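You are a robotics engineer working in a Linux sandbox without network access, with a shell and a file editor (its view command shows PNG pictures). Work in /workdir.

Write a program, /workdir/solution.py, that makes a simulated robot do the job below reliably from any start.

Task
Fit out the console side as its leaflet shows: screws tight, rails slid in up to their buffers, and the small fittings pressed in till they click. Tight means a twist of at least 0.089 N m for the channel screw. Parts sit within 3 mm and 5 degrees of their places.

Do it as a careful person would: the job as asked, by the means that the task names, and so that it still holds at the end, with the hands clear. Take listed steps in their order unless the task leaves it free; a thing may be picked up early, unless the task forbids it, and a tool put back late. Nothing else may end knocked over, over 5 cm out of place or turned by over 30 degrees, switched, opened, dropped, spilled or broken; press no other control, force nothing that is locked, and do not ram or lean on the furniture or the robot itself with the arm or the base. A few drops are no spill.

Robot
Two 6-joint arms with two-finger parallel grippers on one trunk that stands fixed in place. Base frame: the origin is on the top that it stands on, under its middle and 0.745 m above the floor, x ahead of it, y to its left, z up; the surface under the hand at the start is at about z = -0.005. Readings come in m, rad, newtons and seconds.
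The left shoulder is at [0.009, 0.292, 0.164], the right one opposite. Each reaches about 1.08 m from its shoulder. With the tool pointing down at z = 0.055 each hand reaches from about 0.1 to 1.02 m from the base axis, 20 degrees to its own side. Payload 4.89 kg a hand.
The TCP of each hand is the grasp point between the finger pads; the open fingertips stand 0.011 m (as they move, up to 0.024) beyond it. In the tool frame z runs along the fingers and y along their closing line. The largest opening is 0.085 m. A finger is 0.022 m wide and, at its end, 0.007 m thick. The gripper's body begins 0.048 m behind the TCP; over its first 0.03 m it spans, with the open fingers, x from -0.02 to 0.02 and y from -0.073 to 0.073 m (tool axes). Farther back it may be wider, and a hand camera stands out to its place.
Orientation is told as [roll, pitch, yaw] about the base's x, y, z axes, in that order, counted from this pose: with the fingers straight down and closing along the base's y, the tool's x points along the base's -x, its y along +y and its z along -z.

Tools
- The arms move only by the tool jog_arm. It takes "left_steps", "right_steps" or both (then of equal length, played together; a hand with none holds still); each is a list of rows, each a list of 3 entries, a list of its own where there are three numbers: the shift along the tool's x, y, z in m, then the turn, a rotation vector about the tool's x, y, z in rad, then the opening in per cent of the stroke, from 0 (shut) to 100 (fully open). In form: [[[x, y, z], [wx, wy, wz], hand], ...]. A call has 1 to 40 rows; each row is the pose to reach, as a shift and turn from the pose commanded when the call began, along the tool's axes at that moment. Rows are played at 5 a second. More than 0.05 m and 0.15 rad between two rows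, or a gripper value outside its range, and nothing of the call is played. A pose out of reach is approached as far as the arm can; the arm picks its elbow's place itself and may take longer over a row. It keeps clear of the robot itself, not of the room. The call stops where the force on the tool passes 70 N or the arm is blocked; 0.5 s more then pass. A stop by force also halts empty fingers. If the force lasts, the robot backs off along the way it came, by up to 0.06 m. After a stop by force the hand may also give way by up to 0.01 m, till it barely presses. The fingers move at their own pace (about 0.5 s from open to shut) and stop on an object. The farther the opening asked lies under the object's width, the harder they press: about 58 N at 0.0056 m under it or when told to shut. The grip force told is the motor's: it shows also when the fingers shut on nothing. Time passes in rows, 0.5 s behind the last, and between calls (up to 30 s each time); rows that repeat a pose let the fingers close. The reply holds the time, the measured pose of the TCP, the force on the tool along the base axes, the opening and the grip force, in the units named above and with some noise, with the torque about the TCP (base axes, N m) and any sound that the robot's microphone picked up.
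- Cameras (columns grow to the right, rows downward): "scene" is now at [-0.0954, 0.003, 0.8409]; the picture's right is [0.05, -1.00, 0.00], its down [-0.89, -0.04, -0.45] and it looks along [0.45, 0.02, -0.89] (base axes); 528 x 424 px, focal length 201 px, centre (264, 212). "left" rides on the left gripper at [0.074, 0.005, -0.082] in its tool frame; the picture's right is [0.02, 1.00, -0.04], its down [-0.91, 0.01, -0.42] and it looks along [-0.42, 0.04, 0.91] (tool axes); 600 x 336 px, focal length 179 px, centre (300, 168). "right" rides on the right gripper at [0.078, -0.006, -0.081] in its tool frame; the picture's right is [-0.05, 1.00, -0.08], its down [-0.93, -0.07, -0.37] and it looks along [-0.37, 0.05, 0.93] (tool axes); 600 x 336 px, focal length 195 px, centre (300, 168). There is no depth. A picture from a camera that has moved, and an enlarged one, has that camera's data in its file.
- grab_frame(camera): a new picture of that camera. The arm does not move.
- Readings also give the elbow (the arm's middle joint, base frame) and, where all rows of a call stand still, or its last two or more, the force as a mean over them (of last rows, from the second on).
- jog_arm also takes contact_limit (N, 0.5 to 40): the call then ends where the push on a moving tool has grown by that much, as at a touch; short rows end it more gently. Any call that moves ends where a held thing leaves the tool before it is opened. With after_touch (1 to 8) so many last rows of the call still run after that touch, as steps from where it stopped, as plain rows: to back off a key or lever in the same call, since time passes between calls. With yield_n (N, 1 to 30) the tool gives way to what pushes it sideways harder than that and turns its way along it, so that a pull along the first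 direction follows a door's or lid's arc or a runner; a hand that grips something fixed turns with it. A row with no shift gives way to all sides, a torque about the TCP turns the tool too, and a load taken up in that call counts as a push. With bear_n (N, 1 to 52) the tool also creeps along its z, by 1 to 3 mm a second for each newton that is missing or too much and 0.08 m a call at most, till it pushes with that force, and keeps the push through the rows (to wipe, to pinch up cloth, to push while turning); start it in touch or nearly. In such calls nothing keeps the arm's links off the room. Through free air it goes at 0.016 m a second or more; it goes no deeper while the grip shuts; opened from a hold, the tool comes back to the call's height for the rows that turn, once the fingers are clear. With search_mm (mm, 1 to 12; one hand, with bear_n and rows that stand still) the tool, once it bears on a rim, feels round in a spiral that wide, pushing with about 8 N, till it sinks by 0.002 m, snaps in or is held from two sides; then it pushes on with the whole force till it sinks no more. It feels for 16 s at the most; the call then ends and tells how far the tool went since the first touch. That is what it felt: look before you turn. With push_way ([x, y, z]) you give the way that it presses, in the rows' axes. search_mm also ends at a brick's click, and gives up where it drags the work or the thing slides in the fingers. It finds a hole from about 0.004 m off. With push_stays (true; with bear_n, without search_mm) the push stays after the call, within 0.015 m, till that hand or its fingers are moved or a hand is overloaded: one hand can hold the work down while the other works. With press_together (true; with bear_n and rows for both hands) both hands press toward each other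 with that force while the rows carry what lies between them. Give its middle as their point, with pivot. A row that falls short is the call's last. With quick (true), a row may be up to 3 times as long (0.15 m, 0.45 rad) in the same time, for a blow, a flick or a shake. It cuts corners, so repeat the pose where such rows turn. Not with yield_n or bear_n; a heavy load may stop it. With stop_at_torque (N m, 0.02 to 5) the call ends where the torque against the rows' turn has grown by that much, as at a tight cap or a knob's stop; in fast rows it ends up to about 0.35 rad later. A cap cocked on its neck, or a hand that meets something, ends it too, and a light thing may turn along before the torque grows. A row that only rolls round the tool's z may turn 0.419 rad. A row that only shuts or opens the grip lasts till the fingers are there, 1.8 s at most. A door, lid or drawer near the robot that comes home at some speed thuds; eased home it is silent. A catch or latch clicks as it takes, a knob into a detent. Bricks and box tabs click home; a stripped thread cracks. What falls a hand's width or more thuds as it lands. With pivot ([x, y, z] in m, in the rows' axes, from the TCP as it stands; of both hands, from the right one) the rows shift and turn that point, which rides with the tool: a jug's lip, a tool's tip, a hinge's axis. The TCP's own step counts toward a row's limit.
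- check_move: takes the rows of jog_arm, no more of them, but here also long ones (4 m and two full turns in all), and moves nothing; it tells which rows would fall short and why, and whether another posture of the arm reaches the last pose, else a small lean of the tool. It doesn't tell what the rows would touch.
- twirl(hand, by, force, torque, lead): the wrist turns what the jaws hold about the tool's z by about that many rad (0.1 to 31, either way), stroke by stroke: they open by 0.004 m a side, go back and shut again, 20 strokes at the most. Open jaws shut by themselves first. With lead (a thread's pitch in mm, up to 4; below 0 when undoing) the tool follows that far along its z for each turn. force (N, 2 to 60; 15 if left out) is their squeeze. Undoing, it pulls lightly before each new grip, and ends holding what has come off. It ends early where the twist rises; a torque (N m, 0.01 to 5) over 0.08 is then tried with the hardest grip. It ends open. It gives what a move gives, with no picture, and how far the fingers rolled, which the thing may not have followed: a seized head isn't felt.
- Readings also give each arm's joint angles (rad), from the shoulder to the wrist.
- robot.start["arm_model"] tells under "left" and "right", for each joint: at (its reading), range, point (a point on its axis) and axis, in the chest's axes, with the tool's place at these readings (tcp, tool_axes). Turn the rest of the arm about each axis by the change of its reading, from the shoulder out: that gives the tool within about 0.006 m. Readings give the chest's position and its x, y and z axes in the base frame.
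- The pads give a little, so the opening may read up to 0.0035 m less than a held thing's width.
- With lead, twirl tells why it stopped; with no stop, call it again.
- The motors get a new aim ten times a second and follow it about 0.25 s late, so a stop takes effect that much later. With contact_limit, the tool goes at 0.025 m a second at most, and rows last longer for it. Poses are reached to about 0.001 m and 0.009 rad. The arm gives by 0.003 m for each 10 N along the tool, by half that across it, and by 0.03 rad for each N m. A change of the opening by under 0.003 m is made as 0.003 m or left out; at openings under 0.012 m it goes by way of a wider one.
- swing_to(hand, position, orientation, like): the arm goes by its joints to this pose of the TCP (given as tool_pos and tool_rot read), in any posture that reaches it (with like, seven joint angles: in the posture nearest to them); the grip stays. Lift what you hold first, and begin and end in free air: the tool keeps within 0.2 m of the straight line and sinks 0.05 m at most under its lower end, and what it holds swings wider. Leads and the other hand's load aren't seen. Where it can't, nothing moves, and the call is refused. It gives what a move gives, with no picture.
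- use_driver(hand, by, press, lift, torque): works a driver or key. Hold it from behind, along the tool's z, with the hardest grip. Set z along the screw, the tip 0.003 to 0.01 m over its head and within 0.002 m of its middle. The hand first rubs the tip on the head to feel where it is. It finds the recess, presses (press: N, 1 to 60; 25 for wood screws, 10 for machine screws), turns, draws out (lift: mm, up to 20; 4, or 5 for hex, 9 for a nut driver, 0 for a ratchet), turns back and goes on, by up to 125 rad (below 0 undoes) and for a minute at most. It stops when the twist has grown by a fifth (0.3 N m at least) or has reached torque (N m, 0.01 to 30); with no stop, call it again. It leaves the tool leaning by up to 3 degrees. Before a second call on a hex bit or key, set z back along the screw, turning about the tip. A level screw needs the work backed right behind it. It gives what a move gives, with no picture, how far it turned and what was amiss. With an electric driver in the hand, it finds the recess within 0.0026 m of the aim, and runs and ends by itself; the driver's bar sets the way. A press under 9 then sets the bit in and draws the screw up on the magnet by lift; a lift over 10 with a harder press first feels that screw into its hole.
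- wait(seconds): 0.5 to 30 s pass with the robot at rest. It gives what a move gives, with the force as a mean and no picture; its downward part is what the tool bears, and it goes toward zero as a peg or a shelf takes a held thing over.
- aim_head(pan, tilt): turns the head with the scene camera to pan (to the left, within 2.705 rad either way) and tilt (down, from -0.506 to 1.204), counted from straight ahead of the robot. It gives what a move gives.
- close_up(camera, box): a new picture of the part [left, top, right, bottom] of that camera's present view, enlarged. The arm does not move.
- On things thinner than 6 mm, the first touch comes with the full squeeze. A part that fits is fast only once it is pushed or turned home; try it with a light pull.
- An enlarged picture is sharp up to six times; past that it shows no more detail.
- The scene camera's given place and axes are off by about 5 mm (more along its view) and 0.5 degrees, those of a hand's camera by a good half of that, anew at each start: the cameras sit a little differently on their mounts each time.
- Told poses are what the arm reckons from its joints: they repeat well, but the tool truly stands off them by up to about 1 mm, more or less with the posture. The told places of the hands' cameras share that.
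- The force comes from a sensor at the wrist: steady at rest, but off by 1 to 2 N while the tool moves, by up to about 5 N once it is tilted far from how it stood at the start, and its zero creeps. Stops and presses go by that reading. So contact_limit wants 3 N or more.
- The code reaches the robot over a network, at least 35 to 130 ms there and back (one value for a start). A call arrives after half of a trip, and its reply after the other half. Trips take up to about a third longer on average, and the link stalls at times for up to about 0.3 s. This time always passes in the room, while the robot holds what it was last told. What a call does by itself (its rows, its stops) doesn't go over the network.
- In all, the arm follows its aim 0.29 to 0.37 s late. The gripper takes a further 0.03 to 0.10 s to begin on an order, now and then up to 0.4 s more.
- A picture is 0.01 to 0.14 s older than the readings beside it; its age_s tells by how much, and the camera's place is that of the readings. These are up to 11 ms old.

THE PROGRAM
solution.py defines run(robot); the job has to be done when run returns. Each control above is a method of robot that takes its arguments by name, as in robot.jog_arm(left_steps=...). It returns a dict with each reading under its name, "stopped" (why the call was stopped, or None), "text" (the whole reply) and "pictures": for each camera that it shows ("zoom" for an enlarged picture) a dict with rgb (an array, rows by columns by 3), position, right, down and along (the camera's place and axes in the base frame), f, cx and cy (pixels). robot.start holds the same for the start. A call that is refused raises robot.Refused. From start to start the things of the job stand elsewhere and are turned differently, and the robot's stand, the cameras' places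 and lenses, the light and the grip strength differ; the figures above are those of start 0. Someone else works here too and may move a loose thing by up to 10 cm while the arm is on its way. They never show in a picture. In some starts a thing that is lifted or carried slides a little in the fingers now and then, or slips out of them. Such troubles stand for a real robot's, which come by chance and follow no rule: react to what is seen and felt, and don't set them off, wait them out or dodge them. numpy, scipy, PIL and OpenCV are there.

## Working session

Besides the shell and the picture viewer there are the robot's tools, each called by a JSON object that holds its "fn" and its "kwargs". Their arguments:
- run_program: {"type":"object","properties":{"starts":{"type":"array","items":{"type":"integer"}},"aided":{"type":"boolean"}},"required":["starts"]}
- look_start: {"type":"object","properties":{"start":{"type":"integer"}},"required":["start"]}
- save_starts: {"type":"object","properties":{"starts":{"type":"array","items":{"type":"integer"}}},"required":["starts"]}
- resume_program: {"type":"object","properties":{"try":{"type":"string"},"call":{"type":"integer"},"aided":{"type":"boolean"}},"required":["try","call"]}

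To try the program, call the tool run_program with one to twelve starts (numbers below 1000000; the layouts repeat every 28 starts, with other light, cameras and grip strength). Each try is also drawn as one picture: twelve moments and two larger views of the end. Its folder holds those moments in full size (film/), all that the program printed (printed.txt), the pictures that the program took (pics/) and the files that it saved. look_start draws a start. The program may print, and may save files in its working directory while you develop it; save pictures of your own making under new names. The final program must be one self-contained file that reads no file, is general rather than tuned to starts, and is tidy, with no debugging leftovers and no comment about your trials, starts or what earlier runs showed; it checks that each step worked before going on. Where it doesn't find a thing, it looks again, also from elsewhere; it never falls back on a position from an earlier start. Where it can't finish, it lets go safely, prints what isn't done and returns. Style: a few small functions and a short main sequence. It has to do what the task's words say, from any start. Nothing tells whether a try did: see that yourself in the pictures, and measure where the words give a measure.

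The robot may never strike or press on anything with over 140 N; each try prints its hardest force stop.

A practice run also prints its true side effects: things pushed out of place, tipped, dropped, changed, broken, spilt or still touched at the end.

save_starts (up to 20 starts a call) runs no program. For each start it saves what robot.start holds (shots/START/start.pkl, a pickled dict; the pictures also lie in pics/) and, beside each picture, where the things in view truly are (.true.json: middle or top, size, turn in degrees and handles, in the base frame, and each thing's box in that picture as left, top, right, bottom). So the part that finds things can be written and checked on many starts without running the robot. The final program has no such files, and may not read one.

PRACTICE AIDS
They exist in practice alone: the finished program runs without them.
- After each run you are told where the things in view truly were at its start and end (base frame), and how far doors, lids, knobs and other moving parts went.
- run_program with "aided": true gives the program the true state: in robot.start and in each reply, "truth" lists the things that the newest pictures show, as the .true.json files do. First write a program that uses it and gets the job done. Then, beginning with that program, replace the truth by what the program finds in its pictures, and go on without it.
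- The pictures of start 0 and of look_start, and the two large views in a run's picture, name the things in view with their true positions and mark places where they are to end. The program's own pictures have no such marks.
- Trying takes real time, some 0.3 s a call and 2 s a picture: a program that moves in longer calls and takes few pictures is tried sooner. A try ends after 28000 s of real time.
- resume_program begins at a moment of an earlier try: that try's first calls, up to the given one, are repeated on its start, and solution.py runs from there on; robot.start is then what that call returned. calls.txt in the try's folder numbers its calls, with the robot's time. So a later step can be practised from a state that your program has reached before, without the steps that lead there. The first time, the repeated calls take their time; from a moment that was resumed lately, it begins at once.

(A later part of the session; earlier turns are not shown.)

```bash
cd /workdir && cat src/c_parts.py src/d_sight.py
```

```text
# ---------------------------------------------------------------- the things and their places

def box(x, y, z):
    """The corners of a box. Each side is a span, or a length centred on zero."""
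    return np.array(list(itertools.product(*(s if np.ndim(s) else (-s / 2, s / 2) for s in (x, y, z)))), float)


def rod(diameter, z, x=0.0):
    rim = diameter / 2 * np.exp(2j * np.pi * np.arange(16) / 16)
    return np.array([(x + p.real, p.imag, level) for p in rim for level in z])


def planes_of(solid):
    return np.unique(ConvexHull(solid).equations.round(6), axis=0)


def edge_points(solid):
    """Points along the edges of a convex solid, each with the direction of its edge."""
    planes = planes_of(solid)
    on_plane = abs(solid @ planes[:, :3].T + planes[:, 3]) < 1e-3
    points = []
    for a, b in itertools.combinations(range(len(solid)), 2):
        if (on_plane[a] & on_plane[b]).sum() >= 2:
            edge = solid[b] - solid[a]
            count = max(1, round(min(norm(edge) / 1.2, 2 * np.sqrt(norm(edge)))))
            points += [(solid[a] + edge * (k + 0.5) / count, edge / norm(edge)) for k in range(count)]
    return points


@dataclasses.dataclass(eq=False)
class Kind:
    """A kind of thing, made of convex solids. Its frame has z up and x along it; the fingers close along y."""
    name: str
    solids: list
    tint: tuple  # its shares of red, green and blue under white light, in per cent; None where it mirrors
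    plain: float  # the clearness of its edges in plain view
    turns: tuple = (0,)  # the turns about z that leave it as it is
    width: float = 0.0  # between the fingers
    tips: float = 0.0  # the level of the fingertips
    spots: tuple = (0,)  # where along x it may be held, the best first
    entry: float = 0.0  # how far it goes into its seat
    sunk: float = 0.0  # how far its origin lies under the top of the tray
    slack: float = 6.0  # how far its tint may be off, at the least
    shade: float = 999.0  # the brightness that it stays under
    leans: tuple = (0, 10, -10, 20, -20, 30, -30, 38, -38, 45, -45)  # of the tool that holds it

    def __post_init__(self):
        corners = np.vstack(self.solids)
        self.bounds = corners.min(0), corners.max(0)
        self.corners = corners[ConvexHull(corners).vertices]
        self.middle = np.mean(self.bounds, axis=0)
        self.size = norm(np.ptp(corners, axis=0))
        self.end_for_end = shift(*self.middle) @ turn(y=180) @ shift(*-self.middle)
        self.long = np.ptp(corners[:, 0]) > 100
        self.boxes = [(solid.min(0), solid.max(0)) for solid in self.solids if np.ptp(solid[:, 2]) > 0.3]
        self.planes = [planes_of(solid) for solid in self.solids]
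        self.marks = [k for k, solid in enumerate(self.solids) if np.ptp(solid[:, 2]) < 0.3]
        edges = np.array([point for solid in self.solids for point in edge_points(solid)])
        self.outline = np.vstack([edges[::6, 0], np.linspace(0, self.middle, 10)])  # to keep clear when carried
        crosswise = abs(edges[:, 1, np.ptp(corners, axis=0).argmax()]) < 0.9
        self.edges = np.repeat(edges, 1 + 2 * crosswise * (np.ptp(corners, axis=0).max() > 100), axis=0)


def both_sides(*solids):
    return [solid * (1, side, 1) for solid in solids for side in (1, -1)]


ROUND = tuple(range(0, 360, 15))
CHANNEL = Kind("channel", [box(250, 45, (0, 2.5)), box((122.5, 125), 45, (0, 13.5)), rod(4.6, (2.5, 10), 113),
                           rod(5, (2.4, 2.6), -70), rod(5, (2.4, 2.6), 45),
                           *both_sides(box(250, (20, 22.5), (0, 13.5)), box((-125, 103), (16, 22.5), (11, 13.5)),
                                       box((-110, -9), (10.5, 13), (2.4, 2.6)), box((0, 101), (10.5, 13), (2.4, 2.6)))],
               (30, 32, 38), 0.3, width=45, tips=3, spots=(10, 30, 50, 70, 85, 100, -20), entry=6)
RAIL = Kind("rail", [box(228, 27, (7.5, 12.3)), box((-114, -111.5), 20, (12.3, 26)), box((-65, -35), 7.5, (12.2, 12.4)),
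                     *(box((x - 5.5, x + 5.5), 4.2, (12.2, 12.4)) for x in (-94, 6, 46, 91)),
                     np.vstack([box((-114, 102), 38, (0, 7.5)), box((113, 114), 30, (2, 5.5))[4:]])],
            (32, 33, 35), 0.45, width=38, tips=1, spots=(-15, -35, -55, 5))
SCREW = Kind("screw", [rod(8.8, (12.2, 15.7)), rod(4.6, (0.3, 6)), rod(4.6, (6, 12.2)), rod(5.6, (15.6, 15.8))],
             (20, 33, 47), 0.33, ROUND, width=9, tips=10, entry=2.5, sunk=6)
BUFFER = Kind("buffer", [box(15.3, 25.7, (0.4, 20.6))], (17, 30, 53), 0.9, (0, 180), width=26, tips=12.5, entry=8)
CATCH = Kind("catch", [box(42.8, 11.7, (0.6, 8.6)), box((-21.4, -9.4), 11.7, (8.6, 13.2)), box(29, 6.8, (-3.8, 0.6))],
             (63, 21, 16), 0.9, width=12, tips=2, spots=(0, -6, 6), entry=4)
CLIP = Kind("clip", [box(33.6, 15.8, (0.2, 8.5)), *both_sides(box(33.6, (2.1, 7.9), (8.5, 17.8))),
                     rod(4.6, (-7.5, 0.2), -10), rod(4.6, (-7.5, 0.2), 10)],
            (47, 31, 22), 0.7, (0, 180), width=16, tips=6, entry=8, slack=7.5, shade=70)
DOWEL = Kind("dowel", [np.vstack([rod(7.9, (12, z)), rod(6.2, (end,))]) for z, end in ((1, 0), (29, 30))],
             (43, 34, 23), 0.38, ROUND, width=8, tips=18, entry=12, sunk=12, slack=8.5)
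DRIVER = Kind("driver", [np.vstack([box(x, y, (112, 219.5)) for x, y in ((40.4, 22), (38, 31), (31, 38), (22, 40.4))]),
                         box(11, 2.6, (221.4, 221.6)), box(2.6, 11, (221.4, 221.6))],
              (23, 49, 28), 0.5, (0, 90, 180, 270), width=42, tips=173, entry=64, leans=(0,))
BIT = Kind("bit", [rod(6.3, (22, 70)), rod(5.6, (7, 22)), np.vstack([rod(5.6, (7,)), rod(2, (0,))])], None, 0.17, ROUND)
STAND = Kind("tool stand", [box((-137.5, 52.5), 70, (-6, 64)), rod(28, (80, 190), -85), rod(11, (63.9, 64.1))], (45, 34, 21), 0.4)
LEAFLET = Kind("leaflet", [box(420, (0, 2), (0, 297))], (36, 34, 30), 0.4)

TRAY_TOP, RACK_TOP = 16 - PANEL_TOP, 9 - PANEL_TOP
CHANNEL_FLOOR = 2.5
SEATS = {
    CHANNEL: [shift(-21, y) for y in LANES],
    SCREW: [shift(x, y) for y in LANES for x in SCREW_X],
    BUFFER: [shift(92, y, CHANNEL_FLOOR) for y in LANES],
    RAIL: [shift(-30, y, CHANNEL_FLOOR) for y in LANES],
    CATCH: [shift(-80, y, CHANNEL_FLOOR + 12) for y in LANES],
    CLIP: [shift(CLIP_X, y) @ turn(z=90) for y in LANES],
    DOWEL: [shift(x, y, -DOWEL.entry) for x, y in DOWEL_HOLES],
}


# ---------------------------------------------------------------- finding things in pictures

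WOOD = (40, 33, 27)
COLOURS = np.float32([1, 1, 1, 0])  # sums the colours among the layers


def finger_solids(tool, opening):
    half, tip = opening / 2 + 0.3, tip_reach(opening)
    solids = both_sides(box(22, (half, half + 6), (tip - 37, tip)),
                        box(15, (half + 6, half + 13), (tip - 40, tip - 7)),
                        np.vstack([box(38, (half + 1, half + 20), (tip - 45, tip - 38)),
                                   box(40, (6, 70), (-90, tip - 75))]))
    return [planes_of(solid) @ inv(tool) for solid in solids + [box(60, 80, (-130, -72))]]


def likeness(kind, rgb):
    """How well each pixel has the kind's tint, from 0 to 1."""
    if not kind.tint:
        return np.ones_like(rgb[..., 0])
    tint = 100 * (rgb + 1) / (rgb + 1).sum(-1, keepdims=True)
    slack = max(kind.slack, 0.55 * norm(np.subtract(kind.tint, WOOD)))
    miss = ((tint - np.float32(kind.tint)) ** 2).sum(-1) / np.float32(slack ** 2)
    return 1 / (1 + miss ** 3 + (rgb.mean(-1) / kind.shade) ** 6)


def first_hits(solids, eye, rays):
    """For each ray: how far it gets, and the solid and the face's normal that it meets there."""
    depth, index, normal = np.full(len(rays), 1e6), np.full(len(rays), -1), np.zeros((len(rays), 3))
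    for k, planes in enumerate(solids):
        slope = rays @ planes[:, :3].T + 1e-12
        ways = -(planes[:, :3] @ eye + planes[:, 3]) / slope
        ways_in = np.where(slope < 0, ways, -np.inf)
        way_in = ways_in.max(1)
        hit = (way_in > 0) & (way_in < np.minimum(depth, np.where(slope > 0, ways, np.inf).min(1)))
        depth[hit], index[hit], normal[hit] = way_in[hit], k, planes[ways_in.argmax(1)[hit], :3]
    return depth, index, normal


@functools.lru_cache(maxsize=40)
def layers(view, kind, blur):
    """A view's colours, made vivid, and their likeness to the kind's."""
    vivid = 2 * view.rgb - view.rgb.mean(2, keepdims=True)
    return cv2.GaussianBlur(np.dstack([vivid, likeness(kind, cv2.GaussianBlur(view.rgb, (0, 0), 0.8))]), (0, 0), blur)


class Trace:
    """The edges that a thing should show in a view, to be laid against the picture at a scale in mm."""

    def __init__(self, kind, pose, view, scale):
        eye, (points, tangents) = apply(inv(pose), view.pose[:3, 3]), kind.edges.transpose(1, 0, 2)
        distance = norm(points - eye, axis=1)
        across = np.cross(points - eye, tangents)
        across /= norm(across, axis=1, keepdims=True)
        solids = kind.planes + [planes @ pose for planes in view.screens]
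        depth, index, normal = map(np.array, zip(*(
            first_hits(solids, eye, (points + way * across - eye) / distance[:, None]) for way in (0.12, -0.12))))
        on_thing = (index >= 0) & (index < len(kind.planes))
        edge = (((normal[0] * normal[1]).sum(1) < 0.8) | (abs(depth[0] - depth[1]) > 2)
                | (np.isin(index, kind.marks).sum(0) == 1))
        seen = (edge & on_thing.any(0) & (abs(depth.min(0) - distance) < 2)
                & view.shows(view.project(apply(pose, points)), 3))
        self.view, self.points, self.across = view, points[seen], across[seen]
        self.bare = np.mean((index.min(0) < len(kind.planes)) | (depth.min(0) > distance - 2))
        self.inside = (1.0 * on_thing[0] - on_thing[1])[seen]  # 1 or -1 on the outline, by the side the thing is on
        step = 2 ** max(0, round(5 * np.log2(scale * view.f / distance.mean())) / 5)
        self.scale = step * distance.mean() / view.f
        offsets = view.project(apply(pose, self.points + self.across)) - view.project(apply(pose, self.points))
        self.offsets = step * offsets / norm(offsets, axis=1, keepdims=True)
        self.image = layers(view, kind, 0.6 * step)

    def evidence(self, poses):
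        """For each pose and edge point: how plain the edge is there, and how well the tint ends there."""
        pixels = self.view.project(self.points @ poses[:, :3, :3].transpose(0, 2, 1) + poses[:, None, :3, 3])
        a, b = (self.view.sample(self.image, pixels + way * self.offsets) for way in (1, -1))
        contrast = abs(a - b) @ COLOURS / ((a + b) @ COLOURS + 90)
        return contrast / (contrast + 0.08), (a - b)[..., 3] * self.inside


def fit(kind, views, guess, frame, spread):
    """Lays a thing's edges on the views. It may be off the guess by `spread` (mm, degrees) in the frame's axes.

    Gives its pose, and how clearly it shows there: about 1 where it is in plain view.
    """
    free = np.diag(spread)[np.flatnonzero(spread)]

    def poses(errors):
        six = errors @ free
        moves = np.tile(np.eye(4), (len(six), 1, 1))
        moves[:, :3, 3], moves[:, :3, :3] = six[:, :3], Rotation.from_rotvec(six[:, 3:], degrees=True).as_matrix()
        return frame @ moves @ inv(frame) @ guess

    def best_of(errors):
        scores = np.hstack([sum(trace.evidence(poses(errors))) for trace in traces]).mean(1)
        return errors[np.argmax(scores - 0.004 * (errors ** 2).sum(1) - (abs(errors) > 2.5).sum(1))]

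    error, units = np.zeros(len(free)), np.eye(len(free))
    reach = max(0.8, min(max(spread[:3]), 0.3 * np.median(np.ptp(kind.bounds, axis=0)), 30))
    for scale in np.geomspace(reach, 0.35, 5):
        pose = poses(error[None])[0]
        traces = [trace for trace in (Trace(kind, pose, view, scale) for view in views) if len(trace.points) > 8]
        if not traces:
            return guess, 0.0
        if scale == reach:
            error = best_of(np.random.default_rng(0).normal(0, 0.7, (400, len(free))))
        slopes = np.vstack([np.transpose([((apply(inv(pose) @ moved, trace.points) - trace.points) * trace.across).sum(1)
                                          for moved in poses(error + 0.01 * units)]) / trace.scale
                            for trace in traces]) / 0.01
        for way in 2 * list(np.linalg.svd(slopes, full_matrices=False)[2]):
            step = min(0.1, 0.25 / (abs(slopes @ way).max() + 1e-6))
            error = best_of(error + np.arange(-20, 21)[:, None] * step * way)
    pose = poses(error[None])[0]
    return pose, clearness(traces, pose) / kind.plain


def clearest(results):
    return max(results, key=lambda result: result[1], default=(None, 0.0))


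def refit(kind, views, guess, frame, near, far, pitches=(0,)):
    """A fit within the spread `near`, unless one within the spread `far` round one of the pitches is much clearer."""
    close = clearest(fit(kind, views, guess, frame, np.multiply(near, share)) for share in (0.35, 1))
    wide = clearest(fit(kind, views, frame @ turn(y=pitch) @ inv(frame) @ guess, frame, far) for pitch in pitches)
    if wide[1] < close[1] + 0.1:
        return close
    return clearest([wide, fit(kind, views, wide[0], frame, np.multiply(far, 0.4))])


def clearness(traces, pose):
    """How much better the edges lie on the pictures at this pose than a little beside it."""
    gains = []
    for trace in traces:
        beside = [shift(*6 * trace.scale * trace.view.pose[:3, :2] @ (np.cos(a), np.sin(a)))
                  for a in np.arange(8) * np.pi / 4]
        edges, tints = trace.evidence(np.array([np.eye(4)] + beside) @ pose)
        inner = trace.view.project(apply(pose, 0.7 * trace.points + 0.3 * trace.points.mean(0)))
        tinted = min(1.0, 1.5 * trace.view.sample(trace.image, inner)[:, 3].mean())
        gains.append(tinted * min(1.0, 3 * trace.bare) * ((edges + tints)[0] - np.median((edges + tints)[1:], axis=0)))
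    return float(np.concatenate(gains).mean())


def standing_out(rgb):
    """How much each pixel differs from those round it, from 0 to 1."""
    ground = cv2.medianBlur(np.clip(rgb, 0, 255).astype(np.uint8), 41).astype(np.float32)
    contrast = abs(rgb - ground).sum(2) / ((rgb + ground).sum(2) + 30)
    return contrast / (contrast + 0.08)


def colours_at(view, places):
    return view.sample(cv2.GaussianBlur(view.rgb, (0, 0), 0.8), view.project(places))


def in_sight(view, places):
    eye = view.pose[:3, 3]
    free = first_hits(view.screens, eye, (places - eye).reshape(-1, 3))[0] > 0.85
    return view.shows(view.project(places)) & free.reshape(places.shape[:-1])


def relief(views, places, level):
    """How plainly something at the places rises over the ground: two views then show the ground behind it differently."""
    signs = []
    for view in views:
        behind = view.on_level(view.project(places), level)
        a, b = (colours_at(other, behind) for other in views)
        signs.append(standing_out(a - b + np.median(b)) * np.all([in_sight(other, behind) for other in views], axis=0))
    return np.min(signs, axis=0)


def likely_places(kind, views, panel, ground, size, count):
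    """Frames on the ground where the pictures look most like a thing of this kind and size, with scores."""
    cell, level = min(size[:2]) / 8, panel[2, 3] + ground[1][2]
    rim = apply(inv(panel), views[0].on_level(views[0].size * [(0, 0), (0, 1), (1, 0), (1, 1)], level))
    low, high = np.clip([rim.min(0), rim.max(0)], *np.clip(ground, -620, 620))[:, :2]
    x, y = np.meshgrid(*(np.arange(a - 8 * cell, b + 8 * cell, cell) for a, b in zip(low, high)))
    places = apply(panel, np.dstack([x, y, 0 * x + ground[1][2] + size[2] / 2]))
    signs = likeness(kind, colours_at(views[0], places)) * in_sight(views[0], places)
    if kind.turns == ROUND:
        signs = (0.5 + 0.5 * signs) * relief(views, places, level)
    elif not kind.long:
        signs *= standing_out(colours_at(views[0], places))
    yaws, scores = np.arange(0, 180, 4 if kind.long else 15), []
    half = int(norm(size[:2]) / 2 / cell) + 4
    grid = cell * (np.arange(-half, half + 1) + 1j * np.arange(-half, half + 1)[:, None])
    for yaw in yaws:
        local = grid * np.exp(-1j * np.radians(yaw))
        beyond = np.maximum(abs(local.real) - size[0] / 2, abs(local.imag) - size[1] / 2) / cell
        inner, ring = beyond <= 0, (beyond > 0) & (beyond < 3.5)
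        scores.append(cv2.filter2D(signs, -1, inner / inner.sum() - ring / ring.sum(), borderType=cv2.BORDER_CONSTANT))
    best, yaw = np.max(scores, axis=0), yaws[np.argmax(scores, axis=0)]
    peaks = map(tuple, np.argwhere((best > 0.08) & (best == cv2.dilate(best, np.ones((11, 11))))))
    return [(panel @ shift(x[peak], y[peak], ground[1][2]) @ turn(z=yaw[peak]), best[peak])
            for peak in sorted(peaks, key=lambda peak: -best[peak])[:count]]


def find(kind, views, panel, ground, rest, count):
    """Poses, with their clearness, at which the thing may lie in the posture `rest` on a box in the panel's frame."""
    corners = apply(rest, kind.corners)
    low, high = np.maximum(corners.min(0), (-1e3, -1e3, 0)), corners.max(0)
    size, upright = high - low, rest[2, 2] > 0.9
    turns = [a for a in range(0, 360, 90 if max(size[:2]) < 2 * min(size[:2]) else 180)
             if not (a and upright and (a in kind.turns or a - 90 in kind.turns[1:]))]
    found = []
    for place, score in likely_places(kind, views, panel @ shift(z=low[2]), ground, size, count):
        ray = place[:3, 3] - views[0].pose[:3, 3]
        slack = 3 + size[:2] / 15 + 0.4 * size[2] * norm(ray[:2]) / -ray[2]
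        spread = (2, 2, 0, 0, 0, 0) if upright and kind.turns == ROUND else (*slack, 0, 0, 0, 4 if kind.long else 20)
        centred = shift(*-(low + high)[:2] / 2, -low[2]) @ rest
        pose, clear = clearest(fit(kind, views, place @ turn(z=a) @ centred, place @ turn(z=a), spread) for a in turns)
        found.append((pose, min(clear, 2.5 * score) if kind.turns == ROUND else clear))
    return found
```

```bash
cd /workdir && cat src/f_room.py src/g_look.py
```

```text
# ---------------------------------------------------------------- the arms in the room

def arm_shape(side, tool, opening):
    """The arm and its hand as balls (x, y, z, radius), and the spare to the ends of its reach in mm."""
    base, axis = SHOULDER * (1, side, 1), tool[:3, 2]
    wrist = tool[:3, 3] - 242 * axis
    radius = norm((wrist - base)[:2])
    pan = np.arctan2(*(wrist - base)[1::-1]) + side * np.arcsin(134 / max(radius, 134))
    out, left = np.array([np.cos(pan), np.sin(pan), 0]), np.array([-np.sin(pan), np.cos(pan), 0])
    inward, back = -side * left, np.cross(left, axis)
    back /= norm(back)
    forearm_end = wrist + 100 * back - 127 * inward
    span = complex((forearm_end - base) @ out, forearm_end[2] - base[2])
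    lift = np.angle(span) + np.arccos(min((425 ** 2 - 392 ** 2 + abs(span) ** 2) / (850 * abs(span)), 1))
    elbow = base + 425 * (np.cos(lift) * out + (0, 0, np.sin(lift))) + 7 * inward
    arm = [(*elbow, 48), (*elbow + 20 * inward, 65), (*forearm_end - 20 * inward, 52), (*wrist + 50 * back, 50)]
    arm += [(*forearm_end + way * inward, 52) for way in (30, 80, 127)]
    arm += [(*forearm_end + share * (elbow - forearm_end), 48) for share in (0.15, 0.3, 0.45)]
    half, tip = opening / 2, tip_reach(opening)
    finger = [(x, half + y, tip - z, r) for x in (-7, 7) for y, z, r in ((3, 3.5, 3.5), (6, 13, 7), (6, 25, 8))]
    finger += [(x, half + 3, tip - 1, 1) for x in (-10, 10)]
    finger += [(x, y, tip - z, 7) for x in (-13, 13) for y, z in ((half + 6, 44), (half + 15, 44), (0.6 * half + 10, 60))]
    finger += [(0, half + 9, tip - 38, 13), (0, half + 16, tip - 53, 16), (0, 0.6 * half + 36, tip - 70, 17),
               (0, 0.2 * half + 52, tip - 85, 18), (0, 35, -90, 25)]
    hand = np.array([(x, way * y, z, r) for x, y, z, r in finger for way in (1, -1)]
                    + [(0, 0, z, 47) for z in (-100, -140, -190, -242)] + [(84, 0, -92, 32), (50, 0, -120, 30)])
    roll = np.degrees(np.arccos(np.clip(back @ tool[:3, 0], -1, 1)))
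    balls = np.vstack([arm, np.c_[apply(tool, hand[:, :3]), hand[:, 3]]])
    other_foot = np.interp(balls[:, 2], (60, 100, 240, 300), (92, 65, 65, -100))  # its radius at each ball's height
    off_foot = norm(balls[:, :2] - base[:2] * (1, -1), axis=1) - balls[:, 3] - other_foot
    return balls, min(800 - abs(span), radius - 190, 168 - roll, off_foot.min())


@dataclasses.dataclass(eq=False)
class Thing:
    kind: Kind
    pose: np.ndarray
    fitted: bool = False
    margin: float = 0.0  # to be kept round it
    stray: bool = False  # it has fallen, or was put aside
    jumps: int = 0  # how often it was not where the last look had it


class Room:
    """The workplace round the panel, and the things seen in it."""

    FIXTURES = {"bench": ((-2000, -2000, -500), (2000, 2000, -PANEL_TOP)),
                "side wall": ((600, -2000, -500), (2000, 2000, 2000)),
                "back wall": ((-2000, 430, -500), (2000, 2000, 2000)),
                "jig": ((-167, -137, -500), (167, 137, -18)),
                "near stops": ((-167, -137, -500), (167, -76, -8)),
                "far stops": ((-167, 76, -500), (167, 137, -8)),
                "panel": ((-150, -120, -500), (150, 120, 0)),
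                "tray": ((195, -139, -500), (435, 40, TRAY_TOP))}

    def __init__(self, panel):
        self.panel, self.things = panel, []
        self.dismissed = []  # things that are no longer there, or were not at a closer look
        self.misses = []  # grasps that did not get their thing
        self.sockets = []  # the poses from which things were drawn in the present step
        self.lost = False  # a thing has got out of sight
        self.lookouts = []  # poses of the left hand, each with its view as the present step began

    def loose(self, kind):
        return [thing for thing in self.things if thing.kind is kind and not thing.fitted]

    def dismiss(self, thing):
        self.things.remove(thing)
        if thing.stray:
            self.lost = True
        else:
            self.dismissed.append(thing)

    def look(self, hand, points, margin=12):
        view = hand.look(points, margin)
        view.screens += [planes_of(box(*np.transpose(self.FIXTURES[name]))) @ inv(self.panel)
                         for name in ("jig", "panel", "tray")]
        view.screens += [planes_of(box(*np.transpose(solid))) @ inv(thing.pose) for thing in self.things
                         if thing.fitted and thing.kind is CHANNEL for solid in CHANNEL.boxes]
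        return view

    def clearance(self, balls, without=None):
        """How far the balls keep off everything but the one thing."""
        blocks = [(self.panel, *bounds) for bounds in self.FIXTURES.values()]
        blocks += [(thing.pose, low - thing.margin, high + thing.margin)
                   for thing in self.things if thing is not without for low, high in thing.kind.boxes]
        poses, low, high = (np.array(column, float) for column in zip(*blocks))
        local = (balls[:, :3] - poses[:, None, :3, 3]) @ poses[:, :3, :3]
        outside = np.maximum(low[:, None] - local, local - high[:, None])
        return (norm(np.maximum(outside, 0), axis=2) + np.minimum(outside.max(2), 0) - balls[:, 3]).min()

    def afloat(self, kind, pose):
        """How far a thing at this pose keeps off everything else."""
        return self.clearance(np.c_[apply(pose, kind.corners), 0 * kind.corners[:, 0]])

    def spare(self, hand, tool, opening, without=None):
        balls, reach = arm_shape(hand.side, tool, opening)
        return min(reach, self.clearance(balls, without))

    def spare_along(self, hand, path):
        """The least room on the way, against what its ends have."""
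        poses = [blend(a, b, share) for a, b in zip([hand.aim] + path, path)
                 for share in np.linspace(0, 1, 2 + int(gap(a, b)[0] / 20 + gap(a, b)[1] / 10))]
        checks = [[self.spare(hand, pose, max(hand.width, hand.opening)) for pose in poses]]
        if hand.load:
            points = hand.load.kind.outline
            checks.append([self.clearance(np.c_[apply(pose @ hand.load.pose, points), np.full(len(points), 12)])
                           for pose in poses])
        return min(min(spares) - min(0, spares[0], spares[-1]) for spares in checks)

    def above(self, hand, pose, neutral):
        """A pose as high as the neutral one: straight over the pose, or else as little as may be toward the neutral."""
        tops = [blend(at_height(pose, max(pose[2, 3], neutral[2, 3])), neutral, share) for share in (0, 0.1, 0.2, 0.4)]
        return next((top for top in tops if self.spare(hand, top, hand.opening) > 0), tops[0])

    def way(self, hand, goal, level=75.0):
        """A free way to the goal, if there is one, with the TCP at least `level` over the panel in between."""
        ways = []
        for height in self.panel[2, 3] + level + np.array([0, 50, 120, 220]):
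            neutral = shift(*self.panel[:2, 3], height) @ hand.neutral
            first, last = (self.above(hand, pose, neutral) for pose in (hand.aim, goal))
            middle = shift(*self.panel[:2, 3], (first[2, 3] + last[2, 3]) / 2)
            as_first, neutral, as_last = (middle @ shift(*-pose[:3, 3]) @ pose for pose in (first, neutral, last))
            ways += [[first, *via, last, goal] for via in ([], [as_first, as_last], [as_first, neutral, as_last])]
        return next((way for way in ways if self.spare_along(hand, way) > -1 and hand.reaches(*way)), None)

    def travel(self, hand, goal, level=75.0, step=35.0):
        way = self.way(hand, goal, level)
        if not way:
            raise Trouble(f"the {hand.name} arm has no free way")
        hand.move(*way, step=step, rows=3)

    def face(self, hand, target, distance, tilts=(0, 15, 30), yaws=(0, -45, -90, 45, -135, 90)):
        """Brings the hand's camera before the target at one of the tilts and yaws. Tells whether it could."""
        for tilt, yaw, slant in itertools.product(tilts, yaws, (10, 22)):
            camera = shift(*target) @ turn(z=yaw * hand.side) @ turn(y=-tilt) @ shift(z=distance)
            tool = camera @ turn(y=slant) @ DOWN @ shift(*-hand.mount[:3, 3])
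            way = self.spare(hand, tool, hand.opening) > 3 and self.way(hand, tool)
            if way:
                hand.move(*way, rows=3)
                return True
        return False


# ---------------------------------------------------------------- looking for things

PLAIN, FAINT = 0.5, 0.38  # the clearness from which a thing counts as seen, from near and from afar
RACK = ((-560, -300, -500), (-170, 300, RACK_TOP))
OVER_RACK = [((-335, -60), (-335, 90)), ((-380, 10), (-290, -120)), ((-290, 150), (-250, 0))]  # pairs of standpoints
OVER_TRAY = [((350, -60), (210, -60)), ((250, -130), (300, 10)), ((170, -90), (310, -110))]


def overlap(kind, pose, other):
    """Whether a thing at this pose would stand in the other one."""
    for inner, outer, (low, high) in ((pose @ shift(*kind.middle), other.pose, other.kind.bounds),
                                      (other.pose @ shift(*other.kind.middle), pose, kind.bounds)):
        local = apply(inv(outer), inner[:3, 3])
        if np.all((local > low - (6, 6, 15)) & (local < high + (6, 6, 15))):
            return True
    return False


def survey(room, hand, ground, standpoints, kinds):
    """Looks at a ground from two standpoints in the panel's frame, and notes the things that were missing."""
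    long, views = kinds[0].long, []
    low, high = np.transpose(ground)[:2], ground[1][2]
    for standpoint in standpoints:
        below = room.panel @ shift(*standpoint, high)
        area = apply(below, box(420, 420, 0)) if long else apply(room.panel, box(*low, (high, high + 20)))
        if not room.face(hand, below[:3, 3], 330 if long else 240):
            return
        views.append(room.look(hand, area))
    for kind in kinds:
        rest, count = shift(z=-kind.sunk), len(SEATS[kind])
        found = [result for pair in (views, views[::-1])
                 for result in find(kind, pair[:1] if long else pair, room.panel, ground, rest, 3 * count + 4)]
        for pose, clear in sorted(found, key=lambda result: -result[1]):
            known = (any(overlap(kind, pose, other) for other in room.things + ([] if long else room.dismissed))
                     or any(other.kind is kind and gap(other.pose, pose)[0] < 6 for other in room.dismissed))
            if clear > FAINT and not known and sum(thing.kind is kind for thing in room.things) < count:
                room.things.append(Thing(kind, pose))


def novelty(before, now, level):
    """How far each pixel lies outside the colours that an earlier view from the same place has round it, from 0 to 1."""
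    pixels = np.dstack(np.meshgrid(*map(np.arange, now.size)))
    old, new = colours_at(before, now.on_level(pixels, level)), cv2.GaussianBlur(now.rgb, (0, 0), 0.9)
    old *= np.median((new + 1) / (old + 1), axis=(0, 1))
    beyond = np.maximum(0, np.maximum(new - cv2.dilate(old, None), cv2.erode(old, None) - new))
    contrast = (beyond.sum(2) / ((old + new).sum(2) + 60)) ** 2
    return contrast / (contrast + 0.025 ** 2) * now.shows(pixels, 4)


def frame_of(points):
    """A level frame in the middle of the points, with x along them."""
    offsets = (points - points.mean(0))[:, :2] @ (1, 1j)
    return shift(*points.mean(0)) @ turn(z=np.angle((offsets ** 2).sum(), deg=True) / 2)


def changes(room, hand, kind):
    """Places at which something new has turned up since the step began, each with a score: about 2 where it is plain."""
    x, y = np.meshgrid(np.arange(-520, 560, 1.5), np.arange(-300, 300, 1.5))
    ground = np.max([np.where((x > low[0]) & (x < high[0]) & (y > low[1]) & (y < high[1]), high[2], -500)
                     for low, high in Room.FIXTURES.values()], axis=0)
    places = np.array([apply(room.panel, np.dstack([x, y, ground + z])) for z in (5, 12, 19, 26)])
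    signs, hand.opening = 0, STROKE
    for tool, before in room.lookouts:
        room.travel(hand, tool)
        now = hand.glance()
        new = novelty(before, now, room.panel[2, 3]) * (0.4 + 0.6 * likeness(kind, cv2.GaussianBlur(now.rgb, (0, 0), 0.8)))
        signs += now.sample(np.float32(new), now.project(places))
    scores = np.array([cv2.GaussianBlur(level, (0, 0), kind.width / 4) for level in signs])
    best, level = scores.max(0), scores.argmax(0)
    doubts = ([(thing.pose, 0.3) for thing in room.things if thing.kind is kind] + [(miss.pose, 0.85) for miss in room.misses]
              + [(pose, 0.55) for pose in room.sockets])
    spots = []
    for peak in map(tuple, np.argwhere((best > 0.3) & (best == cv2.dilate(best, np.ones((int(1.5 * kind.width),) * 2))))):
        patches = cv2.connectedComponents(np.uint8(best > 0.5 * best[peak]))[1]
        patch = patches == patches[peak]
        if best[patch].max() == best[peak]:
            spot = frame_of(places[level[peak]][patch])
            doubt = np.prod([share for pose, share in doubts if norm(spot[:3, 3] - apply(pose, kind.middle)) < 12])
            spots.append((spot, best[peak] * doubt * (1 if y[peak] < 160 else 0.7)))
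    return sorted(spots, key=lambda spot: -spot[1])


def postures(kind):
    """Turns in steps of 45 degrees that leave a thing looking different each."""
    shapes = {}
    for yaw, pitch, spin in itertools.product(range(0, 360, 45), range(0, 181, 45), range(0, 360, 90)):
        posture = turn(z=yaw) @ turn(y=pitch) @ turn(z=spin) @ shift(*-kind.middle)
        shapes.setdefault(frozenset(map(tuple, np.round(apply(posture, kind.corners) + 0.0123, 1))), posture)
    return list(shapes.values())


def weight(room, kind, views, pose, clear):
    """How much speaks for a thing at this pose: nothing if it is one of those known, or sunk in anything but a hole."""
    if any(norm(apply(pose - thing.pose, kind.middle)) < 0.7 * kind.width for thing in room.things if thing.kind is kind):
        return 0.0
    sunk = -Room(room.panel).afloat(kind, pose) - kind.sunk * (abs(pose[2, 2]) > 0.95)
    sunk *= all(gap(pose, socket)[0] > 4 for socket in room.sockets)
    return clear * np.interp(sunk, (1.5, 6), (1, 0)) * sum(len(Trace(kind, pose, view, 0.35).points) for view in views)


def any_pose(room, kind, views, place):
    """The pose and clearness of a thing that lies anyhow about a place."""
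    if kind.long:
        guesses = [place @ turn(z=yaw) @ shift(x, 0, z) for yaw in (0, 180) for x in range(-60, 61, 30) for z in (-7, 6)]
        spread = (15, 6, 6, 12, 5, 5)
    else:
        offsets = [(0, 0, 0), (0, 0, 8)] + [(6, 0, 3), (-6, 0, 3), (0, 6, 3), (0, -6, 3)] * (kind is DOWEL)
        guesses = [shift(*place[:3, 3] + offset) @ posture for offset in offsets for posture in postures(kind)]
        spread = 3 * (3 + kind.size / 10,) + (20, 20, 20)
    found = []
    for share in (1, 1, 0.4):
        for guess in guesses:
            result = fit(kind, views, guess, guess @ shift(*kind.middle), np.multiply(spread, share))
            astray = norm((apply(result[0], kind.middle) - place[:3, 3])[:2]) / (8 + kind.size / 4)
            found.append((weight(room, kind, views, *result) / (1 + astray ** 2), *result))
        found.sort(key=lambda result: -result[0])
        guesses = [result[1] for result in found[:6]]
    return found[0][1:] if found[0][0] > 0 else (None, 0.0)


def shows_hole(room, hand, pose):
    """Whether a buffer at this pose has its hole in what would be its top."""
    top = pose @ shift(z=BUFFER.bounds[1][2])
    toward = np.degrees(np.arctan2(-top[1, 2], -top[0, 2]))
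    tilt, yaw = (40, toward) if abs(toward + 30) < 90 else (-40, toward % 360 - 180)
    room.face(hand, top[:3, 3], 160, *([] if top[2, 2] > 0.7 else [(tilt, 0.6 * tilt), (yaw, yaw - 30, yaw + 30)]))
    view = room.look(hand, apply(pose, BUFFER.corners))
    middle, round_it = (colours_at(view, apply(top, rod(diameter, (0,)))).mean() for diameter in (1.5, 10))
    return abs(np.log(middle / round_it)) > 0.15


def locate(room, hand, kind, place):
    """Looks at a place from three sides and notes the thing that lies there. Tells whether one does."""
    point, views = place[:3, 3], []
    sides = (((22, 12), (0, -30, 30)), ((-22, -12), (0, -30, 30)), ((25, -25, 12), (-90, -60, 90)),
             ((40, 30), (-45, -20)), ((40, 25), (30, 60, 10)))
    for extra, (tilts, yaws) in itertools.product((0, 90), sides):
        if len(views) < 3 and room.face(hand, point, 140 + 0.7 * kind.size + extra, tilts, yaws):
            views.append(room.look(hand, point + box(*3 * [kind.size + 20]) * (1, 1, 0.2)))
    pose, clear = any_pose(room, kind, views, place) if len(views) > 1 else (None, 0.0)
    if clear < FAINT:
        return False
    if kind is BUFFER and shows_hole(room, hand, pose) or kind is DOWEL and pose[2, 2] < 0:
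        pose = pose @ kind.end_for_end
    if kind.turns == ROUND:  # puts y level
        pose = pose @ turn(z=np.degrees(np.arctan2(pose[2, 1], pose[2, 0])))
    afloat = room.afloat(kind, pose)
    room.things.append(Thing(kind, shift(z=-afloat * (abs(afloat) < 2)) @ pose, stray=True))
    return True


def find_stray(room, hand, kind, least):
    """Looks for a thing where the workplace has changed by at least that score. Tells whether it found one."""
    for place, score in changes(room, hand, kind)[:3]:
        if score > least and locate(room, hand, kind, place):
            if not room.loose(DOWEL) and apply(inv(room.panel), place[:3, 3])[0] > 150:  # they may be in the way
                survey(room, hand, Room.FIXTURES["tray"], OVER_TRAY[0], [DOWEL])
            return True
    return False


def search(room, hand, kind):
    """Looks for a thing that got lost, and in one way after another till a loose one of the kind is known."""
    ground, pairs = (RACK, OVER_RACK) if kind.long else (Room.FIXTURES["tray"], OVER_TRAY)
    if room.lost and not find_stray(room, hand, kind, 1.15):
        room.things += [Thing(kind, pose) for pose in room.sockets[-1:]]  # it may have fallen back
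    room.lost = False
    for standpoints, least in zip(pairs + pairs[:1], (1.15, 0.8, 0.5, 0.3)):
        if not room.loose(kind):
            survey(room, hand, ground, standpoints, [kind])
        if room.loose(kind) or find_stray(room, hand, kind, least):
            return
        if least < 1:
            room.dismissed.clear()
    raise Trouble(f"no {kind.name} is to be seen")


def spot(room, hand, thing):
    """Looks at a thing from near and corrects its pose. Tells whether it is there."""
    kind, guesses = thing.kind, [thing.pose]
    view = room.look(hand, apply(thing.pose, kind.corners))
    frame = shift(*apply(thing.pose, kind.middle)) @ turn(z=heading(thing.pose))
    spins_unseen = kind.turns == ROUND and abs(thing.pose[2, 2]) > 0.95
    spread = np.array((50, 8, 0, 0, 0, 5) if kind.long else (8, 8, 0, 0, 0, 0 if spins_unseen else 20))
    if 180 not in kind.turns and not thing.stray:
        guesses.append(thing.pose @ turn(z=180))
    pose, clear = clearest(refit(kind, [view], guess, frame, np.minimum(spread, 3), spread) for guess in guesses)
    if kind.long:
        pose, clear = refit(kind, [view], pose, pose @ shift(*kind.middle), (1, 1, 0, 0, 0, 1), (4, 4, 6, 15, 4, 1))
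    if clear > PLAIN:
        thing.pose = pose
    return clear > PLAIN
```

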